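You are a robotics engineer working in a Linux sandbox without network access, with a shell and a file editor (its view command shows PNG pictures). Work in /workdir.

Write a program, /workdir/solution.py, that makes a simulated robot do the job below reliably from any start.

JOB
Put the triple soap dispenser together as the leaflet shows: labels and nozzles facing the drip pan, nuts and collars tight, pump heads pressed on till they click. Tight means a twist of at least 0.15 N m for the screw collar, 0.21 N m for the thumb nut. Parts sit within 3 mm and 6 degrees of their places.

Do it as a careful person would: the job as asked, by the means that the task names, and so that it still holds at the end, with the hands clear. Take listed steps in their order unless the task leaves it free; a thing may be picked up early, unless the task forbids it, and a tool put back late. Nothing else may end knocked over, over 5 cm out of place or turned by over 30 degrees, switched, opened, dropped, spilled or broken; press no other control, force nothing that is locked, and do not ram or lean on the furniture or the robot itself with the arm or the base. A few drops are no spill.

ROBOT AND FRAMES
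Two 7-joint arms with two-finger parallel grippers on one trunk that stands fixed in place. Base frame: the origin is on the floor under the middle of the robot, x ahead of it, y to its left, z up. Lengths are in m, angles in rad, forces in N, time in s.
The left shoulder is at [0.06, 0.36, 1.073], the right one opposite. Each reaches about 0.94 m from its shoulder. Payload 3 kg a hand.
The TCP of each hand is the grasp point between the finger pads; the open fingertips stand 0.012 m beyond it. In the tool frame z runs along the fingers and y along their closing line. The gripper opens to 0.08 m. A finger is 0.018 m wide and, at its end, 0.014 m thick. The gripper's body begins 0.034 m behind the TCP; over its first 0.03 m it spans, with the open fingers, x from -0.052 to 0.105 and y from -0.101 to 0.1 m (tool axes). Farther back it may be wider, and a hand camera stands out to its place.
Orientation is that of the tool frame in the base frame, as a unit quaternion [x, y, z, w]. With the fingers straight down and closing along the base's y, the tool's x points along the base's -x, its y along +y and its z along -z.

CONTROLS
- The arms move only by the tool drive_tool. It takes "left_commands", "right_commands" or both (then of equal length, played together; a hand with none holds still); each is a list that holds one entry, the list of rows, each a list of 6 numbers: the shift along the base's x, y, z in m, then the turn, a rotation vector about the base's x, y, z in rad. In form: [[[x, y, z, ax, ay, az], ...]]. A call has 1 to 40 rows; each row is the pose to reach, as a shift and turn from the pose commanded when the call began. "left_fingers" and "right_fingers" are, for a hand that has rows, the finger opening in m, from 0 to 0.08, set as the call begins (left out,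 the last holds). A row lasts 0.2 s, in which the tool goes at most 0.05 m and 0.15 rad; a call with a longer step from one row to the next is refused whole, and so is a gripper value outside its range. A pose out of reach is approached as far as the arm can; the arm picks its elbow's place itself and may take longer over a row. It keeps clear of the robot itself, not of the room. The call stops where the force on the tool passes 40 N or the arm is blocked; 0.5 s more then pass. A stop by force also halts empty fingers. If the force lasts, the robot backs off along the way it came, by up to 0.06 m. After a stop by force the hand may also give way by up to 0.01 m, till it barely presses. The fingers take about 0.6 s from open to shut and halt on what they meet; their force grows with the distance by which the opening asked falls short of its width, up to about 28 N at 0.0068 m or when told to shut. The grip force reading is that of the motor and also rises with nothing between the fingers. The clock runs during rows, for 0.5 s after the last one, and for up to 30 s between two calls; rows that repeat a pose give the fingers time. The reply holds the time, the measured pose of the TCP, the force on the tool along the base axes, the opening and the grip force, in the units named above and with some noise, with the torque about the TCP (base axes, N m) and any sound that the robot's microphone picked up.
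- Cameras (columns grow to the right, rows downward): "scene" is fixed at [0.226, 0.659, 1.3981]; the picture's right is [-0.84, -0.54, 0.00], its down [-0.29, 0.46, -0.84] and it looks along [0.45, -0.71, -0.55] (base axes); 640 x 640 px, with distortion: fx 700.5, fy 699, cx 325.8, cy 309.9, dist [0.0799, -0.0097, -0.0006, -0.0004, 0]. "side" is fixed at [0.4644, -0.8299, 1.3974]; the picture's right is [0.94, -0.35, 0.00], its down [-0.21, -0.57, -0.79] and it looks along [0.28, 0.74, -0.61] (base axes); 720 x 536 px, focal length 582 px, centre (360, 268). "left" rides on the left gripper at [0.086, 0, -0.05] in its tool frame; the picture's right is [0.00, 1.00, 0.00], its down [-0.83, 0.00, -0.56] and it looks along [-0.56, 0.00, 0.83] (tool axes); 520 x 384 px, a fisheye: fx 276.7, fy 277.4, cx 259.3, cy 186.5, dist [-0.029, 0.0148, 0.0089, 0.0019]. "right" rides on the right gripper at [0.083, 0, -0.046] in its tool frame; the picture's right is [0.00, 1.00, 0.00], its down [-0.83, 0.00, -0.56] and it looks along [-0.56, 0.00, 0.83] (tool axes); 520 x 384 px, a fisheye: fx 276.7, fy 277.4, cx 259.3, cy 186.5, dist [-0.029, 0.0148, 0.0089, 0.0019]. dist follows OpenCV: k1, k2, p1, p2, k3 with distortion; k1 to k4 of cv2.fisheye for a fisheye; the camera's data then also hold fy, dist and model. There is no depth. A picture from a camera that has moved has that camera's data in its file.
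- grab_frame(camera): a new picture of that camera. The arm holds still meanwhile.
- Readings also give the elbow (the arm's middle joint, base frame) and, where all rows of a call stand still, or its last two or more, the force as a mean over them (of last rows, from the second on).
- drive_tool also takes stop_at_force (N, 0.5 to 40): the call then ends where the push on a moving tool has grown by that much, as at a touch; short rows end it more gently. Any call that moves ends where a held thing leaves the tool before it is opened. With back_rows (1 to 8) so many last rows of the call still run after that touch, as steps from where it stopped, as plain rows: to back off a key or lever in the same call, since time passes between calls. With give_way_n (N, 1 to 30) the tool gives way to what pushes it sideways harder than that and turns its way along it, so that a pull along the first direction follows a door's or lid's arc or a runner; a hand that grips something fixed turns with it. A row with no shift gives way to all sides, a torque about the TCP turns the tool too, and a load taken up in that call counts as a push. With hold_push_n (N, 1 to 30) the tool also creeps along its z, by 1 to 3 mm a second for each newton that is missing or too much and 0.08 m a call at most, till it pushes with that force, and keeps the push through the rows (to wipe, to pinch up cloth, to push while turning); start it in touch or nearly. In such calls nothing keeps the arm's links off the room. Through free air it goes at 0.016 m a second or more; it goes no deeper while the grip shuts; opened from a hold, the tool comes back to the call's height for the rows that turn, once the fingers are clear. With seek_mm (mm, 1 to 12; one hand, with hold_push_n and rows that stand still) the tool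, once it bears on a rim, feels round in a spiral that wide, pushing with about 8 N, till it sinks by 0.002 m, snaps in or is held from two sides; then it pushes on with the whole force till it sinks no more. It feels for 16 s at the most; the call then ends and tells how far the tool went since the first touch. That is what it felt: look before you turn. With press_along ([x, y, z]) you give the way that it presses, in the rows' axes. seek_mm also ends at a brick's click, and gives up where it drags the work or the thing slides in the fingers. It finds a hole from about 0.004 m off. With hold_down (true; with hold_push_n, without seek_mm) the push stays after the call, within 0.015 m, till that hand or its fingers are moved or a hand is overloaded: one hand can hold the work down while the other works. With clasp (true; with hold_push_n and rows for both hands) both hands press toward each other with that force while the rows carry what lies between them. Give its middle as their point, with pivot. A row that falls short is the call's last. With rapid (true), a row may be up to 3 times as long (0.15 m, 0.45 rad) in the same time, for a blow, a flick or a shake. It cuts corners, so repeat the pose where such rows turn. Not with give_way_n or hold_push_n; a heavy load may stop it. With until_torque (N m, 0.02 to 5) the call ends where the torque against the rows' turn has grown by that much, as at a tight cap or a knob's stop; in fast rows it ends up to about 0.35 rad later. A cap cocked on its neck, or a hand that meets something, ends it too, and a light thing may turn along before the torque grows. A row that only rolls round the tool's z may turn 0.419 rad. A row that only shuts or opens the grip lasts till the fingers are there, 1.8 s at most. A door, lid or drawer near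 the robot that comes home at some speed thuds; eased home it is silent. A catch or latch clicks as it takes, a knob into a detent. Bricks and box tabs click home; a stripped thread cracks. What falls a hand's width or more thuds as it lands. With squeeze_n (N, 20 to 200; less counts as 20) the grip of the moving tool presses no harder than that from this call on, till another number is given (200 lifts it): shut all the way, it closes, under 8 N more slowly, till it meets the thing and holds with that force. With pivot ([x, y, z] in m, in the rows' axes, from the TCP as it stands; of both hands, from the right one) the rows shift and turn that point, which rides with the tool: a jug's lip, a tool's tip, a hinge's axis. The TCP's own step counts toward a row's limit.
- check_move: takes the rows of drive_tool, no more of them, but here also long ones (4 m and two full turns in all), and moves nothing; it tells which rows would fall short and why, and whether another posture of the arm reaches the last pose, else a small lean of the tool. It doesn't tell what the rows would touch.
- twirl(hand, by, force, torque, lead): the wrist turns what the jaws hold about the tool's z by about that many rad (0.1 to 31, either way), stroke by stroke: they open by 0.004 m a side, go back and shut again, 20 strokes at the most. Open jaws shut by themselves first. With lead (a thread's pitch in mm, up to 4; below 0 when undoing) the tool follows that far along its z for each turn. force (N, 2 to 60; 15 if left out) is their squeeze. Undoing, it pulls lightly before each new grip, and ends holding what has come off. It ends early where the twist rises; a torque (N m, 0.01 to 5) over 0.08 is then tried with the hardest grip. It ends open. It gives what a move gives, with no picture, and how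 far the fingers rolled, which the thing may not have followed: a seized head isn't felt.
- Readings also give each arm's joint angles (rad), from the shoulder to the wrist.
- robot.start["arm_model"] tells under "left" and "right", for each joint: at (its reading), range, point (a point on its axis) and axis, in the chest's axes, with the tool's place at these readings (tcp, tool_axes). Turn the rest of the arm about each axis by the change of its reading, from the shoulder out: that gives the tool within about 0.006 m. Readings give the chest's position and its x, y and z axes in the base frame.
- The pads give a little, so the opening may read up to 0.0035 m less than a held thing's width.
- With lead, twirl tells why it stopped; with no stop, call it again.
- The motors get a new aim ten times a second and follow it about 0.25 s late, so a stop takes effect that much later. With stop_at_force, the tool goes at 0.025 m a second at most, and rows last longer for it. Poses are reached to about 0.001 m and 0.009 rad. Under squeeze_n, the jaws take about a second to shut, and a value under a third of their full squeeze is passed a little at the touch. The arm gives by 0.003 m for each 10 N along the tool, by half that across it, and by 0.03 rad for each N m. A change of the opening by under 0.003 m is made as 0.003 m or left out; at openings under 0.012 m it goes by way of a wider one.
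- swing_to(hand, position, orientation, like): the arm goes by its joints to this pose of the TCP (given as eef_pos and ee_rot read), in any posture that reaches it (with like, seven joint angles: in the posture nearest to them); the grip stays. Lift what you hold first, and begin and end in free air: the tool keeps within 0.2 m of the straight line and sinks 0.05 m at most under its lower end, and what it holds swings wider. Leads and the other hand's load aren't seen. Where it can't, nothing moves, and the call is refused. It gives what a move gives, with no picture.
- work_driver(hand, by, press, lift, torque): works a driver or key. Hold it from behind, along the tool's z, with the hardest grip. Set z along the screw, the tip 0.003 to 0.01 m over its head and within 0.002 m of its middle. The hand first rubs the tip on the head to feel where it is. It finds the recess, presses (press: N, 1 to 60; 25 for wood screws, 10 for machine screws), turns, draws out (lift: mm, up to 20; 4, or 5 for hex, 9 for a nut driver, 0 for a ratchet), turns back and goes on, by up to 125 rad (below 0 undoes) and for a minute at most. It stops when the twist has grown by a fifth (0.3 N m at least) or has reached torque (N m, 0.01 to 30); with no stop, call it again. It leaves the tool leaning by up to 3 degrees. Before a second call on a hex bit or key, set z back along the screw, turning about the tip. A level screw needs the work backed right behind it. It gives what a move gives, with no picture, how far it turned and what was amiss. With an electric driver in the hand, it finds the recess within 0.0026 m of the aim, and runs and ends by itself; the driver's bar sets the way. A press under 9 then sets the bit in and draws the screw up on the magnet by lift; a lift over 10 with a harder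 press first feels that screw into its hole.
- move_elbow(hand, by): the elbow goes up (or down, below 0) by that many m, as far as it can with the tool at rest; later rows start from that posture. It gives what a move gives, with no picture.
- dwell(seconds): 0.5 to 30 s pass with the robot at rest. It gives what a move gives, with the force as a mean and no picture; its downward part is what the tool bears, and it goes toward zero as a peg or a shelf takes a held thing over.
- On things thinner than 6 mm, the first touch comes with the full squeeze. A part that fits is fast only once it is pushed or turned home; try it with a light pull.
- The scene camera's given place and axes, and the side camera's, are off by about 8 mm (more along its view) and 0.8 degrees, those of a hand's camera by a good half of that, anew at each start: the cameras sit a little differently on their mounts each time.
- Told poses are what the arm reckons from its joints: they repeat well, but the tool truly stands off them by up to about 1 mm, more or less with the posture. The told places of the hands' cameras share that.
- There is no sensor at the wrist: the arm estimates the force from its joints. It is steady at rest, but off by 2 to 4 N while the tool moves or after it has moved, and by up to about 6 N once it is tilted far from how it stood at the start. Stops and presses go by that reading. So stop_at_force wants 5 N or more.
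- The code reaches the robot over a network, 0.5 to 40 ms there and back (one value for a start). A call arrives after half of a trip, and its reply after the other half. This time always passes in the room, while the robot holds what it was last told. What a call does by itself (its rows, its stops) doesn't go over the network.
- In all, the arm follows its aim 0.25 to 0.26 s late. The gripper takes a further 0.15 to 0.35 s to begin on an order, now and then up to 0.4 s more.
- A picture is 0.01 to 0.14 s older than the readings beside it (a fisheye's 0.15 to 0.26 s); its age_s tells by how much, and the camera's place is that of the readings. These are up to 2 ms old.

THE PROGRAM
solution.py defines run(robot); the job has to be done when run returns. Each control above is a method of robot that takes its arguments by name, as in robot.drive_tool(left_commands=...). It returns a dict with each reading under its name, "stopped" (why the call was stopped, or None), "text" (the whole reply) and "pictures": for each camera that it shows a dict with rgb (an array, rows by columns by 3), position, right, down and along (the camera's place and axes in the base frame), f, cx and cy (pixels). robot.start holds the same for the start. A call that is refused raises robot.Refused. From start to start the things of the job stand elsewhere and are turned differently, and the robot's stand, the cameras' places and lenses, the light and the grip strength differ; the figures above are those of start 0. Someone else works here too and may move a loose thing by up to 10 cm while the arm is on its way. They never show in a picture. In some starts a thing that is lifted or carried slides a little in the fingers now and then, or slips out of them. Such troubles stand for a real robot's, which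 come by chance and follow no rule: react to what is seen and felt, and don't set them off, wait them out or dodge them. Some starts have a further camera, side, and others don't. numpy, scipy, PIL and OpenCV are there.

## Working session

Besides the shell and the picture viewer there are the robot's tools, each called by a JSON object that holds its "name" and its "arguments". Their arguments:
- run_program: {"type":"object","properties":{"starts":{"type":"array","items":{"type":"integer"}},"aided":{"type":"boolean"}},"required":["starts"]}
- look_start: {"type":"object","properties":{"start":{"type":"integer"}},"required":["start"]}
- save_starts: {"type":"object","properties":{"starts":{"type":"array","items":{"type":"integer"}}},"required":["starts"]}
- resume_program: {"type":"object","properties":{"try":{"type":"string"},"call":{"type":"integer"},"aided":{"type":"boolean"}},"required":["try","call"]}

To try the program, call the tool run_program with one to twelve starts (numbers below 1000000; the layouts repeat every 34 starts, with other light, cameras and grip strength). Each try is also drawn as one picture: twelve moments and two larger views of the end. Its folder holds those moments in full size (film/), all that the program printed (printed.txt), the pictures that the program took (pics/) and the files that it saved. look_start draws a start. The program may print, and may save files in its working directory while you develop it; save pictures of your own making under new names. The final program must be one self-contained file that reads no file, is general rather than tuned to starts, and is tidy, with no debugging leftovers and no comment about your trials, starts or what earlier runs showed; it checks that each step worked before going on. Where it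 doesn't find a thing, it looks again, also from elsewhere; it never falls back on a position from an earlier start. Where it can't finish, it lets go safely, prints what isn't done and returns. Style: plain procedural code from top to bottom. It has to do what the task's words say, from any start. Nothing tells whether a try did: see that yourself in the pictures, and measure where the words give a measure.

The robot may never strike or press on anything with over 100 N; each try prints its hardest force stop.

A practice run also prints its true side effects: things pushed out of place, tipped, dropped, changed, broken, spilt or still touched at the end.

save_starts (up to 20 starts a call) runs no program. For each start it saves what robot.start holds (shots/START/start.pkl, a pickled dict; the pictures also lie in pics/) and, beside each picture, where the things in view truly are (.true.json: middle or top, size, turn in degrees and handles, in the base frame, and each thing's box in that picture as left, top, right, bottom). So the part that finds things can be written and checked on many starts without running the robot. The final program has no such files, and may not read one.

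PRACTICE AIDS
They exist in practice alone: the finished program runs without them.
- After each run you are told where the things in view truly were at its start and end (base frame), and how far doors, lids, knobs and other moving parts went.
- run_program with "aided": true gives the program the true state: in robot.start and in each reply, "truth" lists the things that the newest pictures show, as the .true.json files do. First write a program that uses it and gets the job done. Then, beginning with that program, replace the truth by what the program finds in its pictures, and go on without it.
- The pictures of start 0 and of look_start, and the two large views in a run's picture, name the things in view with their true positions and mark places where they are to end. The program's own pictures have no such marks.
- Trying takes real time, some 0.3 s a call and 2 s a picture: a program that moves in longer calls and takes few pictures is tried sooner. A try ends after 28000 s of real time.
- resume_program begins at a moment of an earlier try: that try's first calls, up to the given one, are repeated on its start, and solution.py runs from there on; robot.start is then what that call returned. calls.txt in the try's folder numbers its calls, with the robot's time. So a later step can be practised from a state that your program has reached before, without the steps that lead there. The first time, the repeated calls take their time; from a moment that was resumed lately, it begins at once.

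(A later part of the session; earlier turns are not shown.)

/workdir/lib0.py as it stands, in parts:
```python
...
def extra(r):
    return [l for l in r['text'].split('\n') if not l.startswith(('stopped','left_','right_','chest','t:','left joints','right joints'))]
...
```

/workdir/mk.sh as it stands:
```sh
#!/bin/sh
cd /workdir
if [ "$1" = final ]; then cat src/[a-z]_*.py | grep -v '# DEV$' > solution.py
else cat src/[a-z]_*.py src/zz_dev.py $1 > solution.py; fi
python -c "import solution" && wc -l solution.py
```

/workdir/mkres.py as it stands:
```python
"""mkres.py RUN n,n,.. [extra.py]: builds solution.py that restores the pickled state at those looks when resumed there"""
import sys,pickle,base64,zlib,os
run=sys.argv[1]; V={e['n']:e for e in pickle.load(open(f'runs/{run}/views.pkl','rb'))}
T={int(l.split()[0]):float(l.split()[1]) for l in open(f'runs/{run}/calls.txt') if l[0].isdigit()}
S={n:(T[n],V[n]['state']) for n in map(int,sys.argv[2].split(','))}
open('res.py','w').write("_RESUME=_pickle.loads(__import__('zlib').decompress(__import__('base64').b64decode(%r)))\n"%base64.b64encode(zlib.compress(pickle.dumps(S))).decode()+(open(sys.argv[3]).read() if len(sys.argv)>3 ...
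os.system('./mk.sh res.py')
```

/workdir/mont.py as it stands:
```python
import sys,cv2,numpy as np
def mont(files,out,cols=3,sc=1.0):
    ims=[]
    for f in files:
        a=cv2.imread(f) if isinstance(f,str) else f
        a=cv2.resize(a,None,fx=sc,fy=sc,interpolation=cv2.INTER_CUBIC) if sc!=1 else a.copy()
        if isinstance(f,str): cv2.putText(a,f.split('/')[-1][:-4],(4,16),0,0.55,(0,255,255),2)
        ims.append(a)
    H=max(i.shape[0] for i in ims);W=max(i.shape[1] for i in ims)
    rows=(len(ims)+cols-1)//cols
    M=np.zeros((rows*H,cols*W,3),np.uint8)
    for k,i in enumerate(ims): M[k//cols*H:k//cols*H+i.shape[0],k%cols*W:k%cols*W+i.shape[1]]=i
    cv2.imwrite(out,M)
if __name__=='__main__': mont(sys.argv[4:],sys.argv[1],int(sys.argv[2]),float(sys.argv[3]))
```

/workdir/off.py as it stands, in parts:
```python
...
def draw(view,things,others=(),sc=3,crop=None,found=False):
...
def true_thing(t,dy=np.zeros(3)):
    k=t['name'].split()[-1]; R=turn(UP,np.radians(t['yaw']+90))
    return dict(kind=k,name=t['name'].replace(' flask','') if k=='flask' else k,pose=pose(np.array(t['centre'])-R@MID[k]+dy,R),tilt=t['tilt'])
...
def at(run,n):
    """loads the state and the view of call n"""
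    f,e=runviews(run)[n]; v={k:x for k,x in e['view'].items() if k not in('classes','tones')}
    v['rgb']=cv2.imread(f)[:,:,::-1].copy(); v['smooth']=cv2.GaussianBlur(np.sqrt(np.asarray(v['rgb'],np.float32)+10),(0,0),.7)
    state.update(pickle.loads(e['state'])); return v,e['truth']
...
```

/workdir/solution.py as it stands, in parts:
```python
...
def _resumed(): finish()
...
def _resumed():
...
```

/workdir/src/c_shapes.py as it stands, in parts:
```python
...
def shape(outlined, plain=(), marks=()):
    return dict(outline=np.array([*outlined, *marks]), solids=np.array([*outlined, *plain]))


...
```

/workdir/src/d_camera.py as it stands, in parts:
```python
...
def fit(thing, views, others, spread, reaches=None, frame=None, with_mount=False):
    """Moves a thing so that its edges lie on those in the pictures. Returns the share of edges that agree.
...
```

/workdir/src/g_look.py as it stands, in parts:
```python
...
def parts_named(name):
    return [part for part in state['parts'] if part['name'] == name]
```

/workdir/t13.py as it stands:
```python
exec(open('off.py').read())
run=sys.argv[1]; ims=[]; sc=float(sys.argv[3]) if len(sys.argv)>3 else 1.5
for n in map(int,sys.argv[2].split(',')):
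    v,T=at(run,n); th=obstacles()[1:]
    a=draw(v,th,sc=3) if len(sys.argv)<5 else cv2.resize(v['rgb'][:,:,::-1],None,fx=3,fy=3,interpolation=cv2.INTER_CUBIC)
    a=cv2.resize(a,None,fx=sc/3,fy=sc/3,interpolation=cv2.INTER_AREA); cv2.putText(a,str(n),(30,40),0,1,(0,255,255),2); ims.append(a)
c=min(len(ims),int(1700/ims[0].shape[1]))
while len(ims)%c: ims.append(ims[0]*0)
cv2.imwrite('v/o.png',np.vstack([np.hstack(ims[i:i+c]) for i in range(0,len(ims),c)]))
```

```bash
cd /workdir; cat runs/018*/log.txt runs/019*/log.txt | cut -c1-520
```

```text
111 t174 grate [0.705 -0.002 0.813] [([0.705, -0.002, 0.799], -90.0, 0)]
115 t177 down (0.0025, 0) True [2.9 -0.4 -5.9] [([0.708, -0.002, 0.793], -90.0, 0)]
116 t177 STOP drive_tool stopped in row 3 (left hand): it sank and bears again, or is held from two sides; the commanded pose is now the measured one
118 t186 seek 7.50 stopped in row 3 (left hand): it sank and bears again, or is held from two sides; the commanded pose is now the measured one [-1.8 -0.6 -19.9] [-0.5 1.2 1.2] [([0.703, -0.003, 0.779], -90.0, 0)] || [('the left tool went since the first touch', [-0.0053, -0.0004, -0.0137]), ('stopped in row 3 (left hand)', 'it sank and bears again, or is held from two sides; the commanded pose is now the measured one')] t: 184.5 left_eef_pos: [0.7032, -0.0021, 0.7932] left_ee_rot: [0.706, 0.708, 0.0, 0.004] left_f
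122 t188 up [0.500 -0.300 0.600] [([0.706, -0.002, 0.799], -90.0, 0)] 0.005
126 t191 down (0, 0.0025) True [0.9 1.9 -6.0] [([0.706, 0.001, 0.793], -90.0, 0)]
127 t191 STOP drive_tool stopped in row 3 (left hand): it sank and bears again, or is held from two sides; the commanded pose is now the measured one
129 t196 seek 4.10 stopped in row 3 (left hand): it sank and bears again, or is held from two sides; the commanded pose is now the measured one [-0.8 2.7 -12.8] [0.3 1.0 2.5] [([0.704, 0.002, 0.786], -90.0, 4)] || [('the left tool went since the first touch', [-0.0019, 0.0, -0.0069]), ('stopped in row 3 (left hand)', 'it sank and bears again, or is held from two sides; the commanded pose is now the measured one')] t: 195.5 left_eef_pos: [0.7042, 0.0012, 0.8003] left_ee_rot: [0.707, 0.706, 0.023, -0.023] left_ft_for
133 t199 up [0.000 -0.700 0.700] [([0.705, -0.002, 0.799], -90.0, 1)] 0.005
137 t202 down (-0.002, -0.002) True [-1.4 -2.9 -5.6] [([0.704, -0.003, 0.794], -90.0, 0)]
138 t202 STOP drive_tool stopped in row 3 (left hand): it sank and bears again, or is held from two sides; the commanded pose is now the measured one
140 t206 seek 2.70 stopped in row 3 (left hand): it sank and bears again, or is held from two sides; the commanded pose is now the measured one [-1.1 -0.6 -12.8] [-0.6 0.5 3.9] [([0.704, -0.004, 0.786], -90.0, 4)] || [('the left tool went since the first touch', [-0.0001, 0.0014, -0.0063]), ('stopped in row 3 (left hand)', 'it sank and bears again, or is held from two sides; the commanded pose is now the measured one')] t: 205.0 left_eef_pos: [0.7039, -0.0021, 0.8003] left_ee_rot: [0.708, 0.706, -0.014, 0.015] left
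144 t209 up [1.000 -0.400 0.400] [([0.706, -0.002, 0.799], -90.0, 2)] 0.005
148 t212 down (0, 0) True [0.4 -0.9 -6.1] [([0.705, -0.001, 0.793], -90.0, 1)]
149 t212 STOP drive_tool stopped in row 3 (left hand): it sank and bears again, or is held from two sides; the commanded pose is now the measured one
151 t217 seek 4.30 stopped in row 3 (left hand): it sank and bears again, or is held from two sides; the commanded pose is now the measured one [-1.3 -0.4 -19.8] [-2.8 -0.5 3.0] [([0.704, -0.002, 0.779], -90.0, 0)] || [('the left tool went since the first touch', [-0.0018, -0.0005, -0.0135]), ('stopped in row 3 (left hand)', 'it sank and bears again, or is held from two sides; the commanded pose is now the measured one')] t: 216.2 left_eef_pos: [0.7037, -0.0019, 0.7933] left_ee_rot: [0.707, 0.707, -0.002, 0.001] le
155 t220 up [0.000 -0.200 0.600] [([0.705, -0.002, 0.799], -90.0, 0)] 0.005
334 t434 bar [0.766 0.035 0.889] [([0.767, -0.002, 0.885], 90.0, 1)]
338 t438 down (0.0025, 0) True [3.3 -0.2 -4.3] [([0.77, -0.002, 0.88], 90.0, 0)]
339 t438 STOP drive_tool stopped in row 3 (left hand): it sank and bears again, or is held from two sides; the commanded pose is now the measured one
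341 t452 seek 12.80 stopped in row 3 (left hand): it sank and bears again, or is held from two sides; the commanded pose is now the measured one [-0.6 1.1 -28.6] [-1.4 0.7 1.4] [([0.766, -0.001, 0.856], 90.0, 0)] || [('the left tool went since the first touch', [-0.004, 0.0015, -0.024]), ('stopped in row 3 (left hand)', 'it sank and bears again, or is held from two sides; the commanded pose is now the measured one')] t: 450.6 left_eef_pos: [0.7657, 0.0358, 0.8607] left_ee_rot: [0.708, 0.706, -0.012, 0.014] left_ft_
345 t455 up [-0.500 -0.600 -0.600] [([0.766, -0.002, 0.883], 90.0, 2)] 0.0437
349 t459 down (0, 0.0025) True [0.2 2.4 -20.4] [([0.767, 0.0, 0.867], 90.0, 5)]
350 t459 STOP drive_tool stopped in row 3 (left hand): it sank and bears again, or is held from two sides; the commanded pose is now the measured one
352 t464 seek 4.60 stopped in row 3 (left hand): it sank and bears again, or is held from two sides; the commanded pose is now the measured one [-1.2 0.5 -28.6] [-1.0 -0.4 2.1] [([0.765, -0.001, 0.857], 90.0, 0)] || [('the left tool went since the first touch', [-0.0015, -0.0015, -0.0081]), ('stopped in row 3 (left hand)', 'it sank and bears again, or is held from two sides; the commanded pose is now the measured one')] t: 463.4 left_eef_pos: [0.7651, 0.0352, 0.8607] left_ee_rot: [0.708, 0.705, 0.023, -0.02] left_f
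356 t467 up [0.200 -0.400 -0.500] [([0.766, -0.002, 0.888], 90.0, 4)] 0.0437
360 t471 down (-0.002, -0.002) True [-1.4 -1.7 -5.2] [([0.764, -0.004, 0.88], 90.0, 0)]
363 t489 seek 17.50 None [-4.3 -2.3 -5.3] [-3.6 -1.3 8.3] [([0.763, -0.004, 0.88], 92.0, 0)] || [('the left tool went since the first touch', [-0.0021, -0.0001, 0.0001])] t: 488.2 left_eef_pos: [0.762, 0.0324, 0.884] left_ee_rot: [0.693, 0.721, -0.005, 0.006] left_ft_force: [-3.6, -1.3, 8.3] left_mean force: [-1.03, 0.39, 7.66] left_ft_torque: [-0.2, -0.29, -0.15] left_width: 0.0437 left_grip_force: 34.5 left_joint angles: [0.464, 0.951, -0.051, 1.087, 0.061, 1.096, 
367 t492 up [0.200 0.300 0.300] [([0.767, -0.002, 0.886], 90.0, 1)] 0.0437
371 t495 down (0, 0) True [0.7 -0.3 -8.1] [([0.767, -0.002, 0.878], 90.0, 0)]
372 t495 STOP drive_tool stopped in row 3 (left hand): it sank and bears again, or is held from two sides; the commanded pose is now the measured one
374 t502 seek 5.70 stopped in row 3 (left hand): it sank and bears again, or is held from two sides; the commanded pose is now the measured one [0.0 1.5 -28.9] [-1.5 1.2 3.2] [([0.766, 0.0, 0.856], 90.0, 0)] || [('the left tool went since the first touch', [-0.0011, 0.0018, -0.0211]), ('stopped in row 3 (left hand)', 'it sank and bears again, or is held from two sides; the commanded pose is now the measured one')] t: 500.7 left_eef_pos: [0.7663, 0.0362, 0.8604] left_ee_rot: [0.706, 0.707, 0.015, -0.015] left_ft_for
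378 t504 up [-0.200 -1.000 -0.300] [([0.767, -0.003, 0.888], 90.0, 3)] 0.0436
```

{"name": "resume_program", "arguments": {"try": "016_start22", "call": 79, "aided": true}}

```text
start 22: the program ran to its end; ended at 240 s after 47 calls; force stops 0; side effects: dsp drip is still touched; picture: runs/020_start22/film.png
truly, at the start (base frame, m): shampoo flask middle [0.857, 0.271, 0.807], turned 130.0 degrees; dip tube pump middle [0.654, -0.223, 0.818], turned -90.0 degrees; conditioner flask middle [0.635, 0.225, 0.807], turned -96.0 degrees; dip tube pump middle [0.72, -0.223, 0.818], turned -90.0 degrees; body wash flask middle [0.728, 0.225, 0.807], turned -87.0 degrees; dip tube pump middle [0.786, -0.223, 0.818], turned -90.0 degrees; lock bar middle [0.848, 0.0, 0.764], turned -90.0 degrees; drip pan middle [0.605, 0.1, 0.758], turned -90.0 degrees; drip grate middle [0.605, -0.114, 0.773], turned -90.0 degrees; screw collar middle [0.747, 0.369, 0.757], turned 13.0 degrees; pump head middle [0.63, -0.29, 0.759], turned -90.0 degrees; screw collar middle [0.675, 0.319, 0.757], turned -169.0 degrees; pump head middle [0.72, -0.29, 0.759], turned -90.0 degrees; screw collar middle [0.815, 0.363, 0.757], turned -73.0 degrees; pump head middle [0.81, -0.29, 0.759], turned -90.0 degrees; thumb nut middle [0.692, -0.34, 0.757], turned 149.0 degrees
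truly, at the end (base frame, m): shampoo flask middle [0.857, 0.271, 0.807], turned 130.0 degrees; dip tube pump middle [0.654, -0.223, 0.818], turned -90.0 degrees; conditioner flask middle [0.635, 0.225, 0.807], turned -96.0 degrees; dip tube pump middle [0.72, -0.223, 0.818], turned -90.0 degrees; body wash flask middle [0.728, 0.225, 0.807], turned -87.0 degrees; dip tube pump middle [0.786, -0.223, 0.818], turned -90.0 degrees; lock bar middle [0.848, 0.0, 0.764], turned -90.0 degrees; drip pan middle [0.707, 0.0, 0.784], turned -90.0 degrees; drip grate middle [0.605, -0.114, 0.773], turned -90.0 degrees; screw collar middle [0.747, 0.369, 0.757], turned 13.0 degrees; pump head middle [0.63, -0.29, 0.759], turned -90.0 degrees; screw collar middle [0.675, 0.319, 0.757], turned -169.0 degrees; pump head middle [0.72, -0.29, 0.759], turned -90.0 degrees; screw collar middle [0.815, 0.363, 0.757], turned -73.0 degrees; pump head middle [0.81, -0.29, 0.759], turned -90.0 degrees; thumb nut middle [0.692, -0.34, 0.757], turned 149.0 degrees
seated 0 calls 126 real 288
```

```bash
cd /workdir; cat runs/020*/log.txt | grep -v STOP | sed 's/||.*//; s/the commanded pose is now the measured one//' | cut -c1-300; python t13.py 016_start22 261 3
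```

```text
82 t144 pan [0.680 -0.000 0.790] [([0.703, 0.0, 0.779], -90.0, 0)]
86 t147 down (0.0025, 0) True [2.7 -0.5 -4.5] [([0.706, 0.0, 0.776], -90.0, 1)]
89 t165 seek 17.10 None [-0.6 0.9 -10.2] [-4.3 2.2 8.7] [([0.704, 0.001, 0.771], -90.0, 3)] 
93 t168 up [-0.100 0.300 0.200] [([0.704, 0.0, 0.78], -90.0, 1)] 0.0022
97 t171 down (0, 0.0025) True [0.4 3.2 -7.0] [([0.703, 0.003, 0.774], -90.0, 1)]
100 t189 seek 17.10 None [-0.9 -0.9 -10.7] [-2.7 -3.7 9.1] [([0.702, -0.001, 0.77], -89.0, 0)] 
104 t192 up [0.5 1.2 1.8] [([0.704, 0.002, 0.782], -89.0, 3)] 0.0022
108 t195 down (-0.002, -0.002) True [-1.9 -1.8 -7.5] [([0.701, -0.002, 0.773], -90.0, 1)]
111 t213 seek 17.10 None [-1.6 1.0 -11.1] [-3.0 0.4 9.3] [([0.702, 0.001, 0.77], -90.0, 0)] 
115 t216 up [-0.200 0.900 0.600] [([0.704, 0.001, 0.782], -90.0, 0)] 0.0022
119 t220 down (0, 0) True [0.4 -0.3 -11.0] [([0.704, 0.0, 0.77], -90.0, 0)]
122 t237 seek 16.90 None [1.2 0.9 -10.7] [-17.9 3.7 10.6] [([0.705, 0.001, 0.77], -90.0, 0)] 
126 t240 up [3.6 0.9 2.7] [([0.707, 0.0, 0.784], -90.0, 1)] 0.0022
```

```bash
cd /workdir; cat > t15.py <<'EOF'
exec(open('off.py').read())
run=sys.argv[1]; ims=[]
for spec in sys.argv[2].split(','):
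    n,name=spec.split(':'); v,T=at(run,int(n)); P=[p for p in parts_named(name.replace('_',' ')) if p['pose'] is not None]
    p=min(P,key=lambda p:np.linalg.norm(p['pose'][:3,3]-v['tool'][:3,3]))
    t=min((true_thing(t) for t in T if t['name'].split()[-1]==p['kind']),key=lambda t:np.linalg.norm(t['pose'][:2,3]-v['tool'][:2,3])); t['name']=p['name']
    q=dict(t); sh=fit(q,[v],[],(.002,.002,.0006,.005,.005,.05))
    print(n,name,round(sh,2),(1000*(q['pose']-t['pose'])[:3,3]).round(1),np.degrees(Rotation.from_matrix(q['pose'][:3,:3]@t['pose'][:3,:3].T).as_rotvec()).round(1))
    ims.append(draw(v,[q],sc=3,crop=int(sys.argv[3]) if len(sys.argv)>3 else 560))
c=min(len(ims),1700//ims[0].shape[1])
while len(ims)%c: ims.append(ims[0]*0)
cv2.imwrite('v/o.png',np.vstack([np.hstack(ims[i:i+c]) for i in range(0,len(ims),c)]))
EOF
python t15.py 016_start22 173:body_wash,177:body_wash,192:body_wash,228:shampoo,232:shampoo,242:shampoo
```

```text
173 body_wash 0.57 [ 1.6  0.3 -0.1] [-0.  -0.  -1.5]
177 body_wash 0.55 [1.9 0.4 0.3] [ 0.1  0.  -1.6]
192 body_wash 0.49 [ 1.5 -0.6 -0.2] [-0.1  0.2 -1.3]
228 shampoo 0.62 [ 1.6 -0.2 -0.2] [-0.  -0.1 -1.1]
232 shampoo 0.51 [ 1.6 -1.1  0.3] [ 0.1  0.  -3.1]
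242 shampoo 0.61 [-0.2  0.5  0.9] [-0.1 -0.2 -0.6]
```

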